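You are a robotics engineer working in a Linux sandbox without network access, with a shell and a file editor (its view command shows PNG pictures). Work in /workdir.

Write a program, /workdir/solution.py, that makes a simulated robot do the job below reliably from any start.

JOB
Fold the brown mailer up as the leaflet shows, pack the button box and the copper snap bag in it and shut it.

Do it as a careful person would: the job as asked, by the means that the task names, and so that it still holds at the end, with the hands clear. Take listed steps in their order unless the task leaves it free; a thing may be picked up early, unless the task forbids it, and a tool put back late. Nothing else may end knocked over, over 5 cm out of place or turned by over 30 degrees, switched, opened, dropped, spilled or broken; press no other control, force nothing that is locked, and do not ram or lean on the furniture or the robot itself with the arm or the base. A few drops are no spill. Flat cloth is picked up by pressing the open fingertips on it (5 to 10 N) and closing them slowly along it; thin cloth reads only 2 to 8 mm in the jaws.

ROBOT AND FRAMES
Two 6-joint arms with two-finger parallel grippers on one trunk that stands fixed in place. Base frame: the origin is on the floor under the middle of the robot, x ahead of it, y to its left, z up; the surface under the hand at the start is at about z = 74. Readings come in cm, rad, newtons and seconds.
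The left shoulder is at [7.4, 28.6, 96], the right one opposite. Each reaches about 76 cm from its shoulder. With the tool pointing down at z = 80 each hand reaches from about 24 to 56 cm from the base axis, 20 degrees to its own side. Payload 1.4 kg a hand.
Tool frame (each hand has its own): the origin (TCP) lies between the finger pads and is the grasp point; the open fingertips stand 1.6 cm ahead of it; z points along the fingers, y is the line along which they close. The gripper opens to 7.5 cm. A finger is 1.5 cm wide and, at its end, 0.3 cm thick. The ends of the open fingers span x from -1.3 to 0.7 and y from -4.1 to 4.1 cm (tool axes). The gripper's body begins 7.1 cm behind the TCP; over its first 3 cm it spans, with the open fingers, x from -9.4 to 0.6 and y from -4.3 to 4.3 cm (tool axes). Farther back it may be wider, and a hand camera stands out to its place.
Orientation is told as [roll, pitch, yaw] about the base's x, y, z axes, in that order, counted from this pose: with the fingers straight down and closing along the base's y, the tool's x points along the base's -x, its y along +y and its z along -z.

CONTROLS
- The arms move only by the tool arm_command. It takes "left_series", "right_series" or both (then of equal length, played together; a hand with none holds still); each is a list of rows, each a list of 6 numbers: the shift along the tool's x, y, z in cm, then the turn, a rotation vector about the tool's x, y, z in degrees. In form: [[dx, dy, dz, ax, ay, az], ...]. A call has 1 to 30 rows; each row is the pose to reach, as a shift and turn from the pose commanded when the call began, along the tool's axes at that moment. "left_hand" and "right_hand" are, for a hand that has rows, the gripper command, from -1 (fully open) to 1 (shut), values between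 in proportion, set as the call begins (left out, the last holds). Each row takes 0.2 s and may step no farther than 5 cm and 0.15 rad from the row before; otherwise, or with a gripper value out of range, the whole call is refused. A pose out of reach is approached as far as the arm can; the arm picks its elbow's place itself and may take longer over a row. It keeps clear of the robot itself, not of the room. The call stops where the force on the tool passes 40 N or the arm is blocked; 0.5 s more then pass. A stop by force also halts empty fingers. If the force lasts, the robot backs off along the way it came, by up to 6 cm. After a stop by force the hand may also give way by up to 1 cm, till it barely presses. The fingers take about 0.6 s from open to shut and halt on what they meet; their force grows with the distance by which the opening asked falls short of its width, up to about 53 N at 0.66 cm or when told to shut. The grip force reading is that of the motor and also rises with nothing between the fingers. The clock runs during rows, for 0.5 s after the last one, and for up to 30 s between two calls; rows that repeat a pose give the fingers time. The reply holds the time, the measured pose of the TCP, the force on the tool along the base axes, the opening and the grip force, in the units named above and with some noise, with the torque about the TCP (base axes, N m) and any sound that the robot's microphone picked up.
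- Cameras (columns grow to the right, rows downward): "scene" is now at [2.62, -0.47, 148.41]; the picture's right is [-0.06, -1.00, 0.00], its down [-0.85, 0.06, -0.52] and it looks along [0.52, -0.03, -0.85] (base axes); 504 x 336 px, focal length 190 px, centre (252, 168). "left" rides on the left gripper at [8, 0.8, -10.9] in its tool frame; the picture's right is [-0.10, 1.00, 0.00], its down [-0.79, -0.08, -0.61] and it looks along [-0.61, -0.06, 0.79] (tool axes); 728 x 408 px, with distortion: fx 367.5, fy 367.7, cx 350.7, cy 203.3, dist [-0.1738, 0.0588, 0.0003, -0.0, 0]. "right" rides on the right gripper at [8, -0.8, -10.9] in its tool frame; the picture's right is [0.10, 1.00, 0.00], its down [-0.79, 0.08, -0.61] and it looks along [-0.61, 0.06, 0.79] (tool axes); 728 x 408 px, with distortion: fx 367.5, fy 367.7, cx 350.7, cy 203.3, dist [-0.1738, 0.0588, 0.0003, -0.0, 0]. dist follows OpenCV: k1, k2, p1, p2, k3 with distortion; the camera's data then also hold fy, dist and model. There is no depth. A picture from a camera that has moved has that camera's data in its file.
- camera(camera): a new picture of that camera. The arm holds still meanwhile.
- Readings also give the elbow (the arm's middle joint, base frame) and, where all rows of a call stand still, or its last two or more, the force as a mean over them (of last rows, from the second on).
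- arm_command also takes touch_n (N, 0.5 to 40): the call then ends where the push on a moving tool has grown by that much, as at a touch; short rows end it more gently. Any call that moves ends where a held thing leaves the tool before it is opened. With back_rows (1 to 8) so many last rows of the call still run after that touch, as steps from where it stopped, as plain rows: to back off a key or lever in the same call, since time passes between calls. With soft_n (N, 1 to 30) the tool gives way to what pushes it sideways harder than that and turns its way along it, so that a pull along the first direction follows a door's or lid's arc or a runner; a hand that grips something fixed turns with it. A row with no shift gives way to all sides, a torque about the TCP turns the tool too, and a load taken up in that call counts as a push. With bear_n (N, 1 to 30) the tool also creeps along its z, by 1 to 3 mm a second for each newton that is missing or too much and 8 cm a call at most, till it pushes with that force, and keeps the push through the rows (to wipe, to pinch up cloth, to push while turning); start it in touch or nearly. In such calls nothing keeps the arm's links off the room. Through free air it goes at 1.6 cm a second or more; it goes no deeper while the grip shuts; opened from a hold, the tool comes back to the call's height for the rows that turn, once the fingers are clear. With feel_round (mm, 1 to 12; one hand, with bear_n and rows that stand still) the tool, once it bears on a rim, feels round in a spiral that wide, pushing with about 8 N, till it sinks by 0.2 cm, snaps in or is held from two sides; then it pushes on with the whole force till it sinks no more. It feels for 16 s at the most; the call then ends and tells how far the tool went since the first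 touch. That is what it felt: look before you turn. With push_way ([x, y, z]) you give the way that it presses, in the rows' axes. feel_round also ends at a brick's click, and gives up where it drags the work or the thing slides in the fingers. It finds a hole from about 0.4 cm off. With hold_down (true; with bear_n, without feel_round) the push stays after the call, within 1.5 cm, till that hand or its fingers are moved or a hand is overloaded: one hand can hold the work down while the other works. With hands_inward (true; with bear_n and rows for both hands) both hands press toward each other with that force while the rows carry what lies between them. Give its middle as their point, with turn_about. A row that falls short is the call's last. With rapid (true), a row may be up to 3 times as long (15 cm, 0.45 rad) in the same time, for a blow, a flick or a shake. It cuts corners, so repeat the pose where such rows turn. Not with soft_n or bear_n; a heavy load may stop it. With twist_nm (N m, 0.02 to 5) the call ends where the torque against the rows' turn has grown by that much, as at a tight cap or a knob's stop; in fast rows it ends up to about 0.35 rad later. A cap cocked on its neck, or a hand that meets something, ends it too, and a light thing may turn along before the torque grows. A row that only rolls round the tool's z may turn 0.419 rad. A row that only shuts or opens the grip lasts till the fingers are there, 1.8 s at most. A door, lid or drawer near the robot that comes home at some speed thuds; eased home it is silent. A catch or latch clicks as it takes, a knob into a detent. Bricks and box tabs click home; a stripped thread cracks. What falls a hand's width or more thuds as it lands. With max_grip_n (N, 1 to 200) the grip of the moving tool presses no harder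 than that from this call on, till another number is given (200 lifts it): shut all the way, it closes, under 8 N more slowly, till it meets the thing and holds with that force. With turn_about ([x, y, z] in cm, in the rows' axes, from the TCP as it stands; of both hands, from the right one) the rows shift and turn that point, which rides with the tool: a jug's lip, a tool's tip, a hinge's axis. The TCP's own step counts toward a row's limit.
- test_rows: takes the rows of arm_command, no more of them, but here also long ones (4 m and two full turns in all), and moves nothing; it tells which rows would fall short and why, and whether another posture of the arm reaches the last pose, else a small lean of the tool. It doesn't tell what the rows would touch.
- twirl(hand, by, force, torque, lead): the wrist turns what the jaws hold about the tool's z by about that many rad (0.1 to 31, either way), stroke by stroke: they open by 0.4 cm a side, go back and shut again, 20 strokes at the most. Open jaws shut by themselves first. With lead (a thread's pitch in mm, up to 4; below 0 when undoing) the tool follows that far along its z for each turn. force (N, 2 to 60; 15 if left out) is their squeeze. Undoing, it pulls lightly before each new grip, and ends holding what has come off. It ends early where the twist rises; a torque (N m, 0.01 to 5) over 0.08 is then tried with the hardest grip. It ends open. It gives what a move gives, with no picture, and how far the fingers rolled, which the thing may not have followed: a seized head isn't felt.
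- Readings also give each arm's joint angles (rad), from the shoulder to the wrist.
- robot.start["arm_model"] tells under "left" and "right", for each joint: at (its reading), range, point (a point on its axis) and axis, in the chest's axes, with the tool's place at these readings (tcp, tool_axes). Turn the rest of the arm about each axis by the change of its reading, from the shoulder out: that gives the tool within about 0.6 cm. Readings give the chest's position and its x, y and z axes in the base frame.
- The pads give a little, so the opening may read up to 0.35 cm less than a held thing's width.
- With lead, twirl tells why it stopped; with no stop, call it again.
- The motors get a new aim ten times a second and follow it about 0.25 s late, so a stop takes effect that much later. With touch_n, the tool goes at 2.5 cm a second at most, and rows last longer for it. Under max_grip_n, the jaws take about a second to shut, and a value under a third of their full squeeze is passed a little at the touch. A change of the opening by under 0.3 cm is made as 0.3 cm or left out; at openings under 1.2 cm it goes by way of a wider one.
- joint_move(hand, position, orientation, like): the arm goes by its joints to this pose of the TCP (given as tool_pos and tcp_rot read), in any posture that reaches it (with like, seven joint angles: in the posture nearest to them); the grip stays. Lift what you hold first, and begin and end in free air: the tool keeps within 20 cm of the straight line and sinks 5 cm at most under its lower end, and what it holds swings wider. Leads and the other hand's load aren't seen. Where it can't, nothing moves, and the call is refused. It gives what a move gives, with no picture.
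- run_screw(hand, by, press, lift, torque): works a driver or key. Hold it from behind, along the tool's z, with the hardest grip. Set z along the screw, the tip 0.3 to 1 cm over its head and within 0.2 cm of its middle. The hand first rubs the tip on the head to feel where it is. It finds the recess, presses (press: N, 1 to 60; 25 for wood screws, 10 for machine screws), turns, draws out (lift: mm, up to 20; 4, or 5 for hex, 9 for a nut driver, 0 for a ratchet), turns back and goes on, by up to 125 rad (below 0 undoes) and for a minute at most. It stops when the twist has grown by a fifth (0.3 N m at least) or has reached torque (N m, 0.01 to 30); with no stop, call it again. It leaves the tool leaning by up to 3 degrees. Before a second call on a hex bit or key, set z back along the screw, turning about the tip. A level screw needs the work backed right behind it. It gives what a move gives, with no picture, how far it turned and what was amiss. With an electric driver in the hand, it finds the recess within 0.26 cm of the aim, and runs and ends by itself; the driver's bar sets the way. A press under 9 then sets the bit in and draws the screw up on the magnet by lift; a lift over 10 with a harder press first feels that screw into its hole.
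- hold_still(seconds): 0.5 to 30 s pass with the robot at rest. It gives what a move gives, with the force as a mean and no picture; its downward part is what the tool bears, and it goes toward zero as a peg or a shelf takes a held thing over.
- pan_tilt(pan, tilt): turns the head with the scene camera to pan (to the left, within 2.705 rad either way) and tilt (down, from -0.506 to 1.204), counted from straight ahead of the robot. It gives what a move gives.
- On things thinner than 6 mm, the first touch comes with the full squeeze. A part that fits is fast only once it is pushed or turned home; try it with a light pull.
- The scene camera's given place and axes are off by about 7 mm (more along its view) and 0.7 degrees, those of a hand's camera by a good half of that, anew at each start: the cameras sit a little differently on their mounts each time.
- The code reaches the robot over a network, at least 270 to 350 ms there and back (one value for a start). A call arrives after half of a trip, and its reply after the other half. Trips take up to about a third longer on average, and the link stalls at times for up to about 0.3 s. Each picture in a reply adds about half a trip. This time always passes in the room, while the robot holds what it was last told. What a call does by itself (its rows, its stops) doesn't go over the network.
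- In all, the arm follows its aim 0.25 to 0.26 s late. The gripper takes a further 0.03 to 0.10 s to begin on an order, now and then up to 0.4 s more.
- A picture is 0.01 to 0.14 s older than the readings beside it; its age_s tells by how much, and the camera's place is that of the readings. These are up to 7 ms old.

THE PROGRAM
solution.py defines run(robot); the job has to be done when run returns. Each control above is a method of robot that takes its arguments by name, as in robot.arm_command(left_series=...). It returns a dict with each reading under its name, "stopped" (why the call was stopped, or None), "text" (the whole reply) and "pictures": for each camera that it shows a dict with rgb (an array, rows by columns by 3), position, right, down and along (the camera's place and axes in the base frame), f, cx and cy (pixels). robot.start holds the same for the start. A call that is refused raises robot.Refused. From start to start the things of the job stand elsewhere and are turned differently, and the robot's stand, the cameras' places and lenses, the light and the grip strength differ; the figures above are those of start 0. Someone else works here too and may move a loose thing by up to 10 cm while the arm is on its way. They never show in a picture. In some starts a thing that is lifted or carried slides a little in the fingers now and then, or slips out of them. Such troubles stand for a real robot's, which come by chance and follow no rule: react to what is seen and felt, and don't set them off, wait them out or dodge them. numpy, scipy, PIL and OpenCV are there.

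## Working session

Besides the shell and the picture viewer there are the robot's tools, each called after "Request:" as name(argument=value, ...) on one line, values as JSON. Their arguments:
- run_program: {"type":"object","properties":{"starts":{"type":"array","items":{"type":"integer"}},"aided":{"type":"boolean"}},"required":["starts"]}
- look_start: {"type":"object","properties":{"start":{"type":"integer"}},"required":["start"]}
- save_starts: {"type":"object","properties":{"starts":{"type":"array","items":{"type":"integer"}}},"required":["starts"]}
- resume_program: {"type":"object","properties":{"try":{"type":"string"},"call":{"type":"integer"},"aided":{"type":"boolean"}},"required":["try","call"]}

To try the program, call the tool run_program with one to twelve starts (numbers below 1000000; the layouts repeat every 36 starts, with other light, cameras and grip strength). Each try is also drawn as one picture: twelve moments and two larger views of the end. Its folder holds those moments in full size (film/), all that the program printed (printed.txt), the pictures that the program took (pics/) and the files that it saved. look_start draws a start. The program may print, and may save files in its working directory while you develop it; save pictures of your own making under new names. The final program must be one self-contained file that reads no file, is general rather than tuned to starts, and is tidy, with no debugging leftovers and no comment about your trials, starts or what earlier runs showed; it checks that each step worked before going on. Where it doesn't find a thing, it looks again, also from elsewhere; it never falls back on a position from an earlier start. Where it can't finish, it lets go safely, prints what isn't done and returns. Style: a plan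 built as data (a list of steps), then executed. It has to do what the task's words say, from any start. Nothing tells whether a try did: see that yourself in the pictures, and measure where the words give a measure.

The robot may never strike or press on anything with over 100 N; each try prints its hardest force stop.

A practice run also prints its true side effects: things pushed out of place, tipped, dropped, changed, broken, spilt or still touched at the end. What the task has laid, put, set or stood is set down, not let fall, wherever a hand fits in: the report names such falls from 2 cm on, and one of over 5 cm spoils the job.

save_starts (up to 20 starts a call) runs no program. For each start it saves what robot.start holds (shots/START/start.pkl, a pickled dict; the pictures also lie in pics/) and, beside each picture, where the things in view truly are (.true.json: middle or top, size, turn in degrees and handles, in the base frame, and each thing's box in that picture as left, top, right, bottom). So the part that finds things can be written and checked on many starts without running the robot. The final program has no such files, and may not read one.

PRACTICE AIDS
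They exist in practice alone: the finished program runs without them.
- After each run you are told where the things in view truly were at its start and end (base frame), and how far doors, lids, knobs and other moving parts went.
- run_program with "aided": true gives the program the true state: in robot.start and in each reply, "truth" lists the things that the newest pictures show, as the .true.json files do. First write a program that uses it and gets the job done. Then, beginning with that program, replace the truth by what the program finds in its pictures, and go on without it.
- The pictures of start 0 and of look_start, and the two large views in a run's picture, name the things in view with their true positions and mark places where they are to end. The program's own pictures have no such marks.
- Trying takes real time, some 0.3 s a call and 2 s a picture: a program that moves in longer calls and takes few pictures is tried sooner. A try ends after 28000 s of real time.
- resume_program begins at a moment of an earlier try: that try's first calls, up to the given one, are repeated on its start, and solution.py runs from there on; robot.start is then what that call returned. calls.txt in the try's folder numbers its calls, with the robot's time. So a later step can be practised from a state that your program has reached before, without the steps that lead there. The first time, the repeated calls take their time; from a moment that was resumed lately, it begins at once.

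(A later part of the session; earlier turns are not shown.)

```bash
cd /workdir/src; cat a_geom.py b_arm.py c_mailer.py
```

```text
"""Fold a roll-end mailer from its flat blank, pack two things in it and shut it.

Lengths are in cm, angles in degrees (joint angles in rad), forces in N.  The mailer's frame has its
origin on the table under the middle of the bottom, u along the front wall and v towards the lid.
The arms are soft, so every move is an Aim: a true tool pose and the wrench to be exerted there.
"""
import itertools

import cv2
import numpy as np
from scipy.ndimage import gaussian_filter, map_coordinates
from scipy.spatial import cKDTree
from scipy.spatial.transform import Rotation

TABLE = 74.0
HANDS = ('left', 'right')
SIDE = {'left': -1, 'right': 1}
OTHER = {'left': 'right', 'right': 'left'}
X, Y, UP = np.eye(3)


class Trouble(Exception):
    """A move or a check went wrong."""


# ---------------------------------------------------------------------------------------- geometry

def sind(a):
    return np.sin(np.radians(a))


def cosd(a):
    return np.cos(np.radians(a))


def wrap(a):
    return (a + 180) % 360 - 180


def unit(v):
    return np.asarray(v, float) / np.linalg.norm(v)


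def cross(a, b):
    return np.array([a[1] * b[2] - a[2] * b[1], a[2] * b[0] - a[0] * b[2], a[0] * b[1] - a[1] * b[0]])


def polar(a):
    return np.array([cosd(a), sind(a)])


def rot(axis, a):
    x, y, z = unit(axis)
    K = np.array([[0, -z, y], [z, 0, -x], [-y, x, 0]])
    return np.eye(3) + sind(a) * K + (1 - cosd(a)) * K @ K


def pose(point, R=np.eye(3)):
    T = np.eye(4)
    T[:3, :3], T[:3, 3] = R, point
    return T


def on_table(x, y, yaw):
    return pose([x, y, TABLE], rot(UP, yaw))


def about(point, axis, a):
    """Turn by a about a line."""
    R = rot(axis, a)
    return pose(point - R @ point, R)


def inverse(T):
    return pose(-T[:3, :3].T @ T[:3, 3], T[:3, :3].T)


def apply(T, points):
    return np.asarray(points, float) @ T[:3, :3].T + T[:3, 3]


def frame(z, x):
    """Axes with this z and with x as near to the given x as can be."""
    z = unit(z)
    x = unit(x - z * np.dot(x, z))
    return np.column_stack([x, cross(z, x), z])


def twist(v):
    return pose(v[:3], Rotation.from_rotvec(v[3:6], degrees=True).as_matrix())


def untwist(T):
    return np.r_[T[:3, 3], Rotation.from_matrix(T[:3, :3]).as_rotvec(degrees=True)]


def yaw_of(T):
    return np.degrees(np.arctan2(T[1, 0], T[0, 0]))


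def inside(polygon, points):
    a, b = polygon[None], np.roll(polygon, -1, 0)[None]
    x, y = points[:, :1], points[:, 1:2]
    crossing = a[..., 0] + (y - a[..., 1]) * (b[..., 0] - a[..., 0]) / (b[..., 1] - a[..., 1] + 1e-12)
    return (((a[..., 1] > y) != (b[..., 1] > y)) & (x < crossing)).sum(1) % 2 == 1


def grid(*axes):
    return np.stack(np.meshgrid(*axes, indexing='ij'), -1).reshape(-1, len(axes))


# ----------------------------------------------------------------------------------------- the arm

TOOL_DOWN = np.diag([-1., 1., -1.])
UPPER_ARM, FOREARM, ELBOW_BEND, WRIST_LINK = 26.4, 25.224, 0.2402, 7.4
WRIST_TO_TCP = np.array([4.4, 0, 16.63])
FINGERTIP = 1.6
JOINT_RANGE = np.array([[-2.583, 2.583], [-1.536, 2.059], [0.25, 3.054],
                        [-1.536, 1.536], [-1.536, 1.536], [-2.059, 2.059]])
STIFFNESS = np.array([1.3, 1.3, 1.3, 0.19, 0.19, 0.18])     # N m a degree, in the motors' control
SAG = np.array([0, 0.04, 0.03, 0.7, 0.65, 0])               # degrees a N m, unseen by the readings
PLAY = np.array([0.17, 0.04, 0, 0.02, 0.07, 0.05])          # degrees, unseen by the readings
FRICTION = np.array([0.29, 0.82, 0.55, 0.45, 0.38, 0.47])   # degrees by which a moving joint trails


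def arm_base(hand):
    return np.array([6., -30. * SIDE[hand], 96.])


def chain(hand, q):
    """Points on the six joint axes, the axes and the tool's pose."""
    ahead = np.array([np.cos(q[0]), np.sin(q[0]), 0])
    across = np.array([-ahead[1], ahead[0], 0])
    upper, fore, link = (np.sin(a) * ahead + np.cos(a) * UP
                         for a in (q[1], q[1] + q[2] - ELBOW_BEND, q[1] + q[2] + q[3]))
    points = np.cumsum([arm_base(hand), 2 * ahead, UPPER_ARM * upper, FOREARM * fore,
                        WRIST_LINK * link, 0 * UP], axis=0)
    z = link * np.cos(q[4]) + across * np.sin(q[4])
    x0 = cross(across, link)
    x = x0 * np.cos(q[5]) + cross(z, x0) * np.sin(q[5])
    R = np.column_stack([x, cross(z, x), z])
    return points, np.array([UP, across, across, across, -x0, z]), pose(points[4] + R @ WRIST_TO_TCP, R)


def forward(hand, q):
    return chain(hand, q)[2]


def joints_for(hand, T):
    """Joint angles for a tool pose, and by how many degrees they keep from their limits."""
    x, z = T[:3, 0], T[:3, 2]
    wrist = T[:3, 3] - T[:3, :3] @ WRIST_TO_TCP - arm_base(hand)
    yaw = np.arctan2(wrist[1], wrist[0])
    ahead = np.array([np.cos(yaw), np.sin(yaw), 0])
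    across = np.array([-ahead[1], ahead[0], 0])
    link = unit(z - across * (z @ across))
    out, up = (wrist - WRIST_LINK * link) @ ahead - 2, (wrist - WRIST_LINK * link)[2]
    span = np.hypot(out, up)
    bend = np.arccos(np.clip((span**2 - UPPER_ARM**2 - FOREARM**2) / (2 * UPPER_ARM * FOREARM), -1, 1))
    shoulder = np.arctan2(out, up) - np.arctan2(FOREARM * np.sin(bend), UPPER_ARM + FOREARM * np.cos(bend))
    pitch = np.arctan2(link @ ahead, link[2]) % (2 * np.pi) - shoulder - bend - ELBOW_BEND
    x0 = cross(across, link)
    q = np.array([yaw, shoulder, bend + ELBOW_BEND, pitch, np.arcsin(np.clip(z @ across, -1, 1)),
                  np.arctan2(cross(x0, x) @ z, x0 @ x)])
    margin = np.degrees(np.minimum(q - JOINT_RANGE[:, 0], JOINT_RANGE[:, 1] - q)).min()
    return q, min(margin, 8 * (UPPER_ARM + FOREARM - span))


def joint_torques(hand, q, wrench):
    """N m at the joints for a wrench (N, N cm) at the TCP."""
    points, axes, T = chain(hand, q)
    return (np.cross(axes, T[:3, 3] - points) @ wrench[:3] + axes @ wrench[3:]) / 100


def weight_torques(hand, q):
    points, axes, T = chain(hand, q)
    middles = np.array([points[0], points[1:3].mean(0), points[2:4].mean(0), points[3:5].mean(0),
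                        points[4], apply(T, [-3, 0, -10])])
    masses = np.array([0, 1.2, 1.0, 0.4, 0.4, 0.8])
    beyond = np.cumsum(masses[::-1])[::-1, None]
    levers = np.cumsum((masses[:, None] * middles)[::-1], axis=0)[::-1] - beyond * points
    return 0.0981 * (levers[:, 0] * axes[:, 1] - levers[:, 1] * axes[:, 0])


def true_pose(hand, q, way, errors):
    """Where the tool truly is at these readings; errors: six joint offsets and a twist of the stand."""
    bent = q + np.radians(errors[:6] + SAG * weight_torques(hand, q) - PLAY * way)
    return pose([35, 0, TABLE]) @ twist(errors[6:12]) @ pose([-35, 0, -TABLE]) @ forward(hand, bent)


def joint_path(hand, start, end, step=0.04):
    a, b = joints_for(hand, start)[0], joints_for(hand, end)[0]
    count = int(np.abs(b - a).max() / step) + 1
    return [forward(hand, a + (b - a) * k / count) for k in range(1, count)] + [end]


def rod(a, b, radius, rings):
    a, b = np.asarray(a, float), np.asarray(b, float)
    R = frame(b - a, np.eye(3)[np.abs(b - a).argmin()])
    ring = radius * polar(np.arange(0, 360, 36)).T @ R[:, :2].T
    return np.vstack([a + (b - a) * t + ring for t in np.linspace(0, 1, rings)])


FINGER = np.array([(x, y, FINGERTIP - d) for d in np.linspace(0, 8.1, 8)
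                   for x in np.linspace(0.7, -0.65 - 0.87 * d, 2 + int(d / 1.5))
                   for y in (0, np.interp(d, [0, 4.5, 7.5], [0.3, 1.2, 2.5]))])
RAIL = grid(np.linspace(-9.4, 0.6, 6), np.linspace(-4.3, 4.3, 5), [-7.1, -9.3])
GRIPPER_MOTOR = rod([-4.4, 0, -10], [-4.4, 0, -19.5], 3, 5)
CAMERA_ARM = np.vstack([rod([-1, 0, -12.6], [7, 0, -12.4], 0.7, 4), rod([8, 0, -11], [9.4, 0, -12.9], 1.8, 2)])


def arm_parts(hand, T, gap):
    """Points on the skin of an arm: one array for each convex part, the two fingers first."""
    points, axes, _ = chain(hand, joints_for(hand, T)[0])
    tool = [(FINGER + [0, gap / 2, 0]) * [1, s, 1] for s in (1, -1)]
    tool += [RAIL, GRIPPER_MOTOR, CAMERA_ARM - [0, 0.8 * SIDE[hand], 0]]
    return [apply(T, part) for part in tool] + [
        rod(points[4] + 4 * axes[4], points[4] + 9.5 * axes[4], 3, 3),
        rod(points[3] - 3.5 * axes[3], points[3] + 3.5 * axes[3], 3.2, 3),
        rod(points[3], points[2], 3.5, 8), rod(points[2], points[1], 4.5, 4)]


def arm_points(hand, T, gap):
    return np.vstack(arm_parts(hand, T, gap))


def reach_margin(hand, T):
    """How far, in degrees or the like, a pose keeps from the joints' limits and from the trunk."""
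    camera, wrist = apply(T, [[8.7, 0, -12], -WRIST_TO_TCP])
    trunk = min(max(camera[0] - 19.5, camera[2] - 91), T[0, 3] - 24, wrist[0] - 22)
    return min(joints_for(hand, T)[1], 5 * trunk)


class Aim:
    """A true tool pose, and the wrench (N, N cm about the TCP) that the tool is to exert there."""
    __array_ufunc__ = None

    def __init__(self, T, wrench=np.zeros(6)):
        self.T, self.wrench = T, wrench

    def __rmatmul__(self, M):
        return Aim(M @ self.T, (self.wrench.reshape(2, 3) @ M[:3, :3].T).ravel())

    def back(self, distance):
        """The same pose drawn back along the fingers, in free air."""
        return Aim(self.T @ pose([0, 0, -distance]))

    def up(self, height):
        return Aim(pose(height * UP) @ self.T)

    def steps_to(self, end, shift, turn):
        move = untwist(inverse(self.T) @ end.T)
        length = np.linalg.norm(move[:3]) + np.linalg.norm(end.wrench[:3] - self.wrench[:3]) / 4
        count = max(1, int(np.ceil(max(length / shift, np.linalg.norm(move[3:]) / turn) - 1e-6)))
        return [Aim(self.T @ twist(move * k), self.wrench * (1 - k) + end.wrench * k)
                for k in np.arange(1, count + 1) / count]


def tip_aim(point, z, x, offset=0., force=(0, 0, 0)):
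    """Aim that brings the fingertip which lies at offset along the tool's y to a point."""
    R = frame(z, x)
    lever = R @ [0, offset, FINGERTIP]
    return Aim(pose(point - lever, R), np.r_[force, cross(lever, force)])


def tip_on(point, z, x, force=0.):
    """Aim that sets the lowest corner of the shut fingers on a level surface and presses."""
    R = frame(z, x)
    return tip_aim(point + UP * (0.65 * abs(R[2, 0]) + 0.17 * abs(R[2, 1])), z, x, 0, -force * UP)


PARKED = {hand: Aim(pose([27, -38 * s, 97], rot(UP, -20 * s) @ rot(Y, -20) @ TOOL_DOWN))
          for hand, s in SIDE.items()}


# -------------------------------------------------------------------------------------- the mailer

CARD = 0.3
HALF_LENGTH, HALF_WIDTH = 8.83, 5.17
FRONT_EDGE, LID_CREASE, TUCK_CREASE, TUCK_EDGE = 11.21, 11.27, 21.2, 26.75
EAR_CREASE, WING_CREASE = 8.47, 7.73
LID_HINGE = np.array([0, 5.2, 6.25])
LID_DEPTH = TUCK_CREASE - LID_CREASE


def arc(u, v, radius, start, end):
    return [tuple([u, v] + radius * polar(a)) for a in np.linspace(start, end, 5)]


def make_panels():
    """Name: parent, a point on the crease, the way across the crease, outline on the flat blank."""
    panels = {
        'bottom': (None, (0, 0), (0, 1), [(-8.83, -5.17), (8.83, -5.17), (8.83, 5.17), (-8.83, 5.17)]),
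        'front': ('bottom', (0, -5.17), (0, -1), [(-8.5, -5.17), (-8.5, -11.21), *arc(0, -11.21, 1.12, 180, 0),
                                                  (8.5, -11.21), (8.5, -5.17)]),
        'back': ('bottom', (0, 5.17), (0, 1), [(-8.5, 5.17), (8.5, 5.17), (8.5, 11.3), (-8.5, 11.3)]),
        'lid': ('back', (0, 11.27), (0, 1), [(-7.73, 11.27), (7.73, 11.27), (7.73, 21.2), (-7.73, 21.2)]),
        'tuck': ('lid', (0, 21.2), (0, 1), [(7.29, 21.2), *arc(5.09, 24.55, 2.2, 0, 90),
                                            *arc(-5.09, 24.55, 2.2, 90, 180), (-7.29, 21.2)])}
    paired = {
        'outer': ('bottom', [(8.83, -5.33), (14.93, -5.33), (14.93, 5.33), (8.83, 5.33)]),
        'top': ('outer', [(14.93, -5.33), (15.6, -5.33), (15.6, 5.33), (14.93, 5.33)]),
        'inner': ('top', [(15.6, -4.94), (21.59, -4.65), (21.59, 4.65), (15.6, 4.94)]),
        'back ear': ('back', [(8.47, 5.6), (12.9, 5.6), (13.25, 5.95), (13.25, 9.6), (10.7, 11.02), (8.47, 11.19)]),
        'front ear': ('front', [(8.47, -11.09), (10.7, -10.94), (13.23, -9.5), (13.23, -5.92), (12.9, -5.57),
                                (8.47, -5.57)]),
        'wing': ('lid', [(7.73, 11.6), (8.7, 11.8), (9.6, 12.15), (10.5, 12.8), (11.3, 13.6), (12.2, 14.77),
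                         (12.95, 16.0), (12.95, 18.97), (7.73, 20.83)])}
    for hand, s in SIDE.items():
        for name, (parent, outline) in paired.items():
            parent = f'{hand} {parent}' if parent in paired else parent
            panels[f'{hand} {name}'] = (parent, (s * outline[0][0], 0), (s, 0), [(s * u, v) for u, v in outline][::s])
    return panels


PANELS = make_panels()
NAMES = list(PANELS)
PARENT = [-1] + [NAMES.index(PANELS[name][0]) for name in NAMES[1:]]
CREASE_POINT = np.array([[*p[1], 0.] for p in PANELS.values()])
CREASE_AXIS = np.array([[p[2][1], -p[2][0], 0.] for p in PANELS.values()])
OUTLINES = [np.array(p[3]) for p in PANELS.values()]


def panel_frames(folds):
    """Frames that take points of the flat blank to the folded mailer; folds: name -> angle."""
    frames = [pose([0, 0, CARD / 2])]
    for i in range(1, len(NAMES)):
        frames.append(frames[PARENT[i]] @ about(CREASE_POINT[i], CREASE_AXIS[i], folds.get(NAMES[i], 0)))
    return np.array(frames)


def place_points(frames, owners, points):
    return np.einsum('nij,nj->ni', frames[owners, :3, :3], points) + frames[owners, :3, 3]


def make_skin():
    points = grid(np.arange(-21.5, 22, 0.6), np.arange(-11.1, 27, 0.6), [0.])
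    found = [np.flatnonzero(inside(outline, points)) for outline in OUTLINES]
    return np.repeat(np.arange(len(NAMES)), [len(k) for k in found]), points[np.concatenate(found)]


SKIN_OWNER, SKIN = make_skin()


def mailer_points(M, folds):
    return apply(M, place_points(panel_frames(folds), SKIN_OWNER, SKIN))
```

```bash
cd /workdir/dev; cat lib.py bot3.py arm.py
```

```text
import os, pickle, time
import numpy as np, cv2
from scipy.spatial.transform import Rotation as Rot, Slerp
np.set_printoptions(precision=2, suppress=True, linewidth=200)
R0=np.diag([-1.,1,-1])
HANDS=('left','right')
def rpy(r,p,y): return Rot.from_euler('xyz',[r,p,y],degrees=True).as_matrix()@R0
def torpy(R): return Rot.from_matrix(R@R0).as_euler('xyz',degrees=True)
def rotv(ax,deg):
    ax=np.array(ax,float); return Rot.from_rotvec(ax/np.linalg.norm(ax)*np.radians(deg)).as_matrix()
def unit(v): v=np.array(v,float); return v/np.linalg.norm(v)
def tf(p,R=np.eye(3)):
    T=np.eye(4); T[:3,:3]=R; T[:3,3]=p; return T
def inv(T): return tf(-T[:3,:3].T@T[:3,3],T[:3,:3].T)
def ap(T,P): return np.asarray(P,float)@T[:3,:3].T+T[:3,3]
def frame(z,x):
    z=unit(z); x=np.array(x,float); x=unit(x-z*(x@z)); return np.column_stack([x,np.cross(z,x),z])
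LIM=np.array([[-2.583,2.583],[-1.536,2.059],[.25,3.054],[-1.536,1.536],[-1.536,1.536],[-2.059,2.059]])
def ik(h,T):
    """joints (yaw,shoulder,elbow,pitch,side,roll), margin in degrees, points"""
    R=T[:3,:3]; base=np.array([6,30. if h=='left' else -30.,96])
    w=T[:3,3]-4.4*R[:,0]-16.63*R[:,2]; d=w-base
    q1=np.arctan2(d[1],d[0]); e=np.array([np.cos(q1),np.sin(q1),0]); s=np.array([-e[1],e[0],0]); z=R[:,2]
    q5=np.arcsin(np.clip(z@s,-1,1)); n=unit(z-s*(z@s)); a=np.arctan2(n@e,n[2])%(2*np.pi)
    j4=w-7.4*n; r=(j4-base)@e-2; hh=j4[2]-96; L=np.hypot(r,hh)
    c=(L*L-26.4**2-25.224**2)/(2*26.4*25.224)
    b=np.arccos(np.clip(c,-1,1)); q2=np.arctan2(r,hh)-np.arctan2(25.224*np.sin(b),26.4+25.224*np.cos(b))
    q3=b+.2402; q4=a-q2-q3
    x0=np.cross(s,n)
    q6=np.arctan2(np.cross(x0,R[:,0])@z,x0@R[:,0])
    q=np.array([q1,q2,q3,q4,q5,q6])
    m=np.degrees(np.minimum(q-LIM[:,0],LIM[:,1]-q)); 
    if c>1: m[2]=-(L-51.6)*5-1
    sh=base+2*e; el=sh+26.4*(np.sin(q2)*e+np.cos(q2)*np.array([0,0,1.]))
    return q,m,np.array([sh,el,j4,w])
class Bot:
    def __init__(s,robot):
        s.r=robot; s.last=robot.start; s.keys=set(robot.start); s.n=0; s.f=open('log.txt','a'); s.rec=[]
        s.cmd={h:s.meas(h) for h in HANDS}; s.truth={}; s.note(robot.start)
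    def log(s,*a): print(*a,file=s.f,flush=True)
    def note(s,r):
        if 'left_tool_pos' in r: s.last=r
        for t in r.get('truth') or []:
            if isinstance(t,dict) and 'name' in t: s.truth[t['name']]=t
    def call(s,name,**kw):
        r=getattr(s.r,name)(**kw); s.n+=1; s.note(r)
        if 'click' in r['text'] or 'thud' in r['text']: s.log('> SOUND',[l for l in r['text'].split('\n') if 'click' in l or 'thud' in l])
        return r
    def meas(s,h): return tf(s.last[h+'_tool_pos'],Rot.from_euler('xyz',s.last[h+'_tcp_rot']).as_matrix()@R0)
    def force(s,h): return np.array(s.last[h+'_wrist_force'])
    def pic(s,c,tag=''):
        r=s.call('camera',camera=c); p=r['pictures'][c]
        d={k:v for k,v in r.items() if k not in('pictures',)}; d['pic']=p; d['cam']=c; d['cmd']=dict(s.cmd); d['read']={k:v for k,v in s.last.items() if k not in ('pictures','truth')}
        pickle.dump(d,open(f'p{s.n:03d}_{c}{tag}.pkl','wb'))
        return p
    def path(s,T0,Ts,step,rstep):
        out=[]
        for T in Ts:
            d=T[:3,3]-T0[:3,3]; rv=Rot.from_matrix(T0[:3,:3].T@T[:3,:3]).as_rotvec()
            n=max(1,int(np.ceil(max(np.linalg.norm(d)/step,np.linalg.norm(rv)/rstep)-1e-6)))
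            out+=[tf(T0[:3,3]+d*k/n,T0[:3,:3]@Rot.from_rotvec(rv*k/n).as_matrix()) for k in range(1,n+1)]
            T0=T
        return out
    def move(s,left=None,right=None,gl=None,gr=None,step=3.,rstep=.12,tag='',**kw):
        P={h:s.path(s.cmd[h],[v] if np.ndim(v)==2 else v,step,rstep) for h,v in (('left',left),('right',right)) if v is not None}
        G={'left':gl,'right':gr}
        for h in HANDS:
            if G[h] is not None and h not in P: P[h]=[s.cmd[h]]
        n=max(map(len,P.values())); C0=dict(s.cmd)
        for h in P: P[h]+=[P[h][-1]]*(n-len(P[h]))
        for i in range(0,n,30):
            a=dict(kw)
            for h in P:
                Ti=inv(s.cmd[h]); rows=[]
                for T in P[h][i:i+30]:
                    D=Ti@T; rows.append([float(v) for v in (*D[:3,3],*Rot.from_matrix(D[:3,:3]).as_rotvec(degrees=True))])
                a[h+'_series']=rows
                if G[h] is not None: a[h+'_hand']=G[h]
            r=s.call('arm_command',**a); bad=r['stopped'] is not None
            extra=[f'{k}: {v}' for k,v in r.items() if k not in ('stopped','text','t','pictures','chest position','chest axes','head pan, tilt') and k not in('truth',) and 'allow a turn' not in k and 'mean' not in k and not k.startswith(('left_','right_'))]
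            for h in P:
                s.cmd[h]=P[h][min(i+29,n-1)]; M=s.meas(h)
                with open('rec.pk','ab') as f: pickle.dump((tag,h,s.cmd[h],M,r[h+'_wrist_force'],r[h+'_wrist_torque'],r['stopped']),f)
                s.log(f"#{s.n} t{r['t']} {tag} {h[0]} pos{M[:3,3]} err{M[:3,3]-s.cmd[h][:3,3]} rerr{Rot.from_matrix(M[:3,:3]@s.cmd[h][:3,:3].T).as_rotvec(degrees=True)} F{s.force(h)} gap{r[h+'_finger_gap']}",(r['stopped'] or '')[:400],*[e[:150] for e in extra if not e.startswith('stop')])
                if "row's line" in (r['stopped'] or ''):
                    k=i+int(r['stopped'].split('row ')[1].split()[0])-1; A=P[h][k-1] if k else C0[h]; B=P[h][k]; d=B[:3,3]-A[:3,3]
                    s.cmd[h]=B.copy()
                    if d@d>1e-8: s.cmd[h][:3,3]=A[:3,3]+d*((M[:3,3]-A[:3,3])@d)/(d@d)
                elif bad or 'bear_n' in kw or 'soft_n' in kw: s.cmd[h]=M
            if any('reach' in e for e in extra) or (bad and 'held thing' not in r['stopped'] and 'touch_n' not in kw): raise RuntimeError('stopped')
            if bad: return False
        return True
    def go(s,h,T,g=None,**kw): return s.move(**{h:T,'g'+h[0]:g},**kw)
    def jm(s,h,T):
        r=s.call('joint_move',hand=h,position=[float(v) for v in T[:3,3]],orientation=[float(v) for v in np.radians(torpy(T[:3,:3]))]); s.cmd[h]=T
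        M=s.meas(h); s.log(f"#{s.n} jm {h} err{M[:3,3]-T[:3,3]} rerr{Rot.from_matrix(M[:3,:3]@T[:3,:3].T).as_rotvec(degrees=True)}",r['stopped'])
    def angles(s):
        return ' '.join(f"{''.join(w[0] for w in k.split()[2:])}={t['now']:.0f}" for k,t in sorted(s.truth.items()) if 'now' in t and 'mailer' in k and abs(t['now'])>=.5)
def fk(h,q):
    e=np.array([np.cos(q[0]),np.sin(q[0]),0]); s=np.array([-e[1],e[0],0]); up=np.array([0,0,1.])
    d=lambda a:np.sin(a)*e+np.cos(a)*up
    sh=np.array([6,30. if h=='left' else -30.,96])+2*e; el=sh+26.4*d(q[1]); j4=el+25.224*d(q[1]+q[2]-.2402)
    n=d(q[1]+q[2]+q[3]); w=j4+7.4*n; z=n*np.cos(q[4])+s*np.sin(q[4]); x0=np.cross(s,n); x=x0*np.cos(q[5])+np.cross(z,x0)*np.sin(q[5])
    return tf(w+4.4*x+16.63*z,np.column_stack([x,np.cross(z,x),z]))
def jpath(h,A,B,low=None):
    qa,qb=ik(h,A)[0],ik(h,B)[0]; n=max(2,int(np.abs(qb-qa).max()/.07)+1); out=[fk(h,qa+(qb-qa)*k/n) for k in range(1,n)]+[B]
    return out
PARK={'left':tf([27,38,97],rpy(0,-20,20)),'right':tf([27,-38,97],rpy(0,-20,-20))}
from scipy.spatial import cKDTree
SKIP=['base']+[('finger',k+n) for k in ('outer','top','inner','fear','bear') for n in 'LR']
STIFF=np.array([1.3,1.3,1.3,.19,.19,.18]); UP=np.array([0,0,1.])
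sind=lambda a:np.sin(np.radians(a)); cosd=lambda a:np.cos(np.radians(a))
def yaw(M): return np.degrees(np.arctan2(M[1,0],M[0,0]))
def wrap(a): return (a+180)%360-180
def grip(gap): return float(np.clip(1-gap/3.75,-1,1))
class Aim:
    """tool pose T with the wrench W (N, N cm about the TCP) that the tool is to exert there"""
    def __init__(s,T,W=np.zeros(6)): s.T=T; s.W=W
    def __rmatmul__(s,M): return Aim(M@s.T,np.r_[M[:3,:3]@s.W[:3],M[:3,:3]@s.W[3:]])
    __array_ufunc__=None
def aim(p,z,x,y=0,F=(0,0,0),depth=1.6,low=False):
    R=frame(z,x); r=R@[0,y,depth]; p=np.array(p,float)+(UP*(.65*abs(R[2,0])+.17*abs(R[2,1])) if low else 0)
    return Aim(tf(p-r,R),np.r_[F,np.cross(r,F)])
def between(A,B,step,turn):
    d=B.T[:3,3]-A.T[:3,3]; rv=Rot.from_matrix(A.T[:3,:3].T@B.T[:3,:3]).as_rotvec()
    n=max(1,int(np.ceil(max((np.linalg.norm(d)+np.linalg.norm(B.W[:3]-A.W[:3])/4)/step,np.linalg.norm(rv)/turn)-1e-6)))
    return [Aim(tf(A.T[:3,3]+d*k,A.T[:3,:3]@Rot.from_rotvec(rv*k).as_matrix()),A.W*(1-k)+B.W*k) for k in np.arange(1,n+1)/n]
def jac(h,q):
    pt,ax=chain(h,q); return np.c_[np.cross(ax,fk(h,q)[:3,3]-pt),ax]/100
class Bot3(Bot):
    def __init__(s,robot,n):
        super().__init__(robot); c=pickle.load(open('/workdir/dev/cal.pkl','rb')); s.cal={h:c[str(n),h] for h in HANDS}
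        s.way={h:np.zeros(6) for h in HANDS}; s.trim={h:np.zeros(6) for h in HANDS}; s.M=np.eye(4); s.close={}
        if robot.start["t"]>0 and not os.path.exists("/workdir/dev/nojm"):
            for h in HANDS: s.jm(h,s.meas(h))
        s.goal={h:Aim(s.true(h)) for h in HANDS}
    def q(s,h): return ik(h,s.meas(h))[0]
    def load(s,h):
        """joint torques that the tool exerts"""
        d=np.degrees(ik(h,s.cmd[h])[0]-s.q(h)); return STIFF*(d-np.clip(d,-BAND,BAND))
    def push(s,h):
        q=s.q(h); pt,ax=chain(h,q); J=np.cross(ax,ap(s.meas(h),[0,0,1.6])-pt)/100; w=1/(STIFF*BAND)
        return s.M[:3,:3].T@np.linalg.lstsq(J*w[:,None],s.load(h)*w,rcond=None)[0]
    def true(s,h): return true_pose(h,s.q(h)-np.radians(SAG*s.load(h)),s.way[h],s.cal[h])
    def joints(s,h,A):
        T=A.T
        for _ in range(3): q=ik(h,T)[0]; T=T@inv(true_pose(h,q,np.zeros(6),s.cal[h]))@A.T
        q,m,_=ik(h,T); return q+np.radians((1/STIFF+SAG)*(jac(h,q)@A.W)),m
    def run(s,left=None,right=None,step=1.5,rstep=.1,tag='',world=False,**kw):
        P={}
        for h,v in (('left',left),('right',right)):
            if v is None: continue
            A=s.goal[h]; way=s.way[h]; q0=s.joints(h,A)[0]; P[h]=[]; worst=np.full(6,99.)
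            for B in (v if isinstance(v,list) else [v]):
                B=B if world else s.M@B
                for C in between(A,B,step,rstep):
                    q,m=s.joints(h,C); way=np.clip(way+np.degrees(q-q0)/.15,-1,1); q0=q; worst=np.minimum(worst,m)
                    P[h].append(fk(h,q+np.radians((BAND+PLAY)*way)))
                    s.near(h,C.T,tag)
                A=B
            if worst.min()<1: s.log('LIMIT',tag,h,worst)
            s.way[h]=way; s.goal[h]=A
        ok=s.move(**P,step=4.9,rstep=.149,tag=tag,**kw)
        if not ok:
            for h in P: s.goal[h]=Aim(s.true(h))
            if 'held thing' in s.last['stopped']: return s.run(*[v[-1] if isinstance(v,list) else v for v in (left,right)],step,rstep,tag,world,**kw)
        return ok
    def near(s,h,T,tag):
        if 'brown mailer' not in s.truth: return
        c=clear(h,T,s.last[h+'_finger_gap'],s.M,truth_state(s.truth)[1],.6,SKIP)
        o='left' if h=='right' else 'right'; A=np.vstack(list(shape(h,T,s.last[h+'_finger_gap']).values())); B=np.vstack(list(shape(o,s.goal[o].T,s.last[o+'_finger_gap']).values()))
        d=cKDTree(A).query(B)[0].min()
        if d<2: c['hands']=round(d,1)
        for k,v in c.items():
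            if not k.startswith('finger'): s.close[k]=float(min(v,s.close.get(k,9)))
    def do(s,h,T,g=None,**kw): return s.run(**{h:T,'g'+h[0]:g},**kw)
    def fly(s,left=None,right=None,gl=None,gr=None,world=False):
        P={h:[Aim(T) for T in jpath(h,s.goal[h].T,A.T if world else s.M@A.T)] for h,A in (('left',left),('right',right)) if A is not None}
        return s.run(**P,gl=gl,gr=gr,step=4.4,rstep=.135,tag='fly',world=True)
    def to(s,h,A,g=None): return s.fly(**{h:A,'g'+h[0]:g})
    def tip(s,h,side=0): return ap(inv(s.M)@s.true(h),[0,side*s.last[h+'_finger_gap']/2,1.6])
    def sync(s): s.M=truth_state(s.truth)[0]
    def ang(s): return ' '.join(f'{k}={v:.0f}' for k,v in truth_state(s.truth)[1].items() if abs(v)>=1.5)
    def look(s,h,tag='',side=0):
        M=truth_state(s.truth)[0]; D=inv(s.M)@M
        A={k:round(v) for k,v in truth_state(s.truth)[1].items()}; old=getattr(s,'old',{}); s.old=A; f=lambda v:','.join(f'{x:.1f}' for x in v)
        s.log('>',tag,'|',' '.join(f'{k}={v}' for k,v in A.items() if v!=old.get(k,0)),'|',h[0],f(s.tip(h,side)),'F',f(s.push(h)),'g',s.last[h+'_finger_gap'],f'slid {f(D[:2,3])} {yaw(D):.0f}' if np.abs(D[:2,3]).max()>.35 or abs(yaw(D))>1.5 else '',s.close or ''); s.close={}
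    def park(s,*hs): s.fly(**{h:Aim(PARK[h]) for h in hs or HANDS},world=True)
def flap(d,x):
    """aim maker for a flap that points along d"""
    d=np.array(d,float); x=np.array(x,float); s=np.sign(np.cross(-UP,x)@-d)
    return lambda r,w,t,y=0,a=0,F=(0,0):aim(d*r+UP*w+x*a,-d*sind(t)-UP*cosd(t),x,s*y,d*F[0]+UP*F[1])
def pry(b,h,R,hinge,edge,a,t,f,top):
    L=edge-hinge
    b.to(h,R(edge+.9,2.5,t,-3.75,a),-1); b.do(h,[R(edge+.9,.1,t,-3.75,a),R(edge+.9,.1,t,-3.75,a,(0,-2.5))],step=.8); b.look(h,'down',-1)
    b.do(h,[R(edge-.2,.1,t,-3.75,a,(-1,-1.5)),R(edge,.1,t,-3.75,a,(-f,-1.5))],step=.5); b.look(h,f'pushed {t} {f}',-1)
    A=lambda k:R(hinge+L*cosd(k),.1+L*sind(k),t+k,-3.75,a,(-f*cosd(k)-.5*sind(k),.5*cosd(k)-f*sind(k)))
    b.do(h,[A(k) for k in np.linspace(0,top/3,3)[1:]],step=3); b.look(h,'1/3',-1)
    b.do(h,[A(k) for k in np.linspace(top/3,top,5)[1:]],step=3); b.look(h,'top',-1)
    b.do(h,R(edge+1.5,L*sind(top)*.7,t+top,-3.75,a)); b.look(h,'free',-1); b.sync()
def pinch(b,h,d,x,edge,a=0,squeeze=8,press=22,top=36):
    R=flap(d,x); s=np.sign(np.cross(-UP,x)@-np.array(d,float)); r=edge-6.85
    def both(t,gap):
        A=R(r,.3,t,gap/2,a,(0,-press)); B=R(r+gap,0,t,-gap/2,a,(0,-3)); return Aim(A.T,A.W+B.W)
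    b.to(h,R(r,2.5,2.3,3.75,a),-1); b.do(h,[R(r,.3,2.3,3.75,a),both(2.3,7.5)],step=1); b.look(h,'down',s); b.log('   outer',b.tip(h,-s))
    b.do(h,[both(2.3,6.9)]*4,1,max_grip_n=squeeze); b.look(h,'pinched',s); b.log('   outer',b.tip(h,-s),b.last[h+'_grasp_force'])
    for t0,t1 in ((2.3,-8),(-8,-top)):
        gap=b.last[h+'_finger_gap']
        b.do(h,[R(r,.3,t,gap/2,a,(0,-press)) for t in np.linspace(t0,t1,4)[1:]],rstep=.07); b.look(h,f't {t1}',s)
    b.do(h,[R(r,.3,t1,3.75,a)],-1,max_grip_n=200); b.do(h,[R(r,3,t1,3.75,a),R(r,7,-10,3.75,a)],step=2.5); b.look(h,'free',s); b.sync()
SAG=np.array([0,.04,.03,.7,.65,0]); PLAY=np.array([.17,.04,0,.02,.07,.05]); BAND=np.array([.29,.82,.55,.45,.38,.47])
def twist(x): return tf(x[:3],Rot.from_rotvec(x[3:6],degrees=True).as_matrix())
def chain(h,q):
    e=np.array([np.cos(q[0]),np.sin(q[0]),0]); s=np.array([-e[1],e[0],0]); up=np.array([0,0,1.])
    d=lambda a:np.sin(a)*e+np.cos(a)*up
    b=np.array([6,30. if h=='left' else -30.,96]); sh=b+2*e; el=sh+26.4*d(q[1]); j4=el+25.224*d(q[1]+q[2]-.2402)
    n=d(q[1]+q[2]+q[3]); w=j4+7.4*n; z=n*np.cos(q[4])+s*np.sin(q[4])
    return np.array([b,sh,el,j4,w,w]),np.array([up,s,s,s,np.cross(n,s),z])
def grav(h,q):
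    pt,ax=chain(h,q); T=fk(h,q)
    ms=[(1,1.2,(pt[1]+pt[2])/2),(2,1.0,(pt[2]+pt[3])/2),(3,.4,(pt[3]+pt[4])/2),(4,.4,pt[4]),(5,.8,ap(T,[-3,0,-10]))]
    return np.array([sum(np.cross(c-pt[j],[0,0,-9.81*m])@ax[j] for k,m,c in ms if k>=j)/100 for j in range(6)])
def true_pose(h,q,way,x):
    return tf([35,0,74])@twist(x[6:12])@tf([-35,0,-74])@fk(h,q+np.radians(x[:6]+SAG*grav(h,q)-PLAY*way))
```

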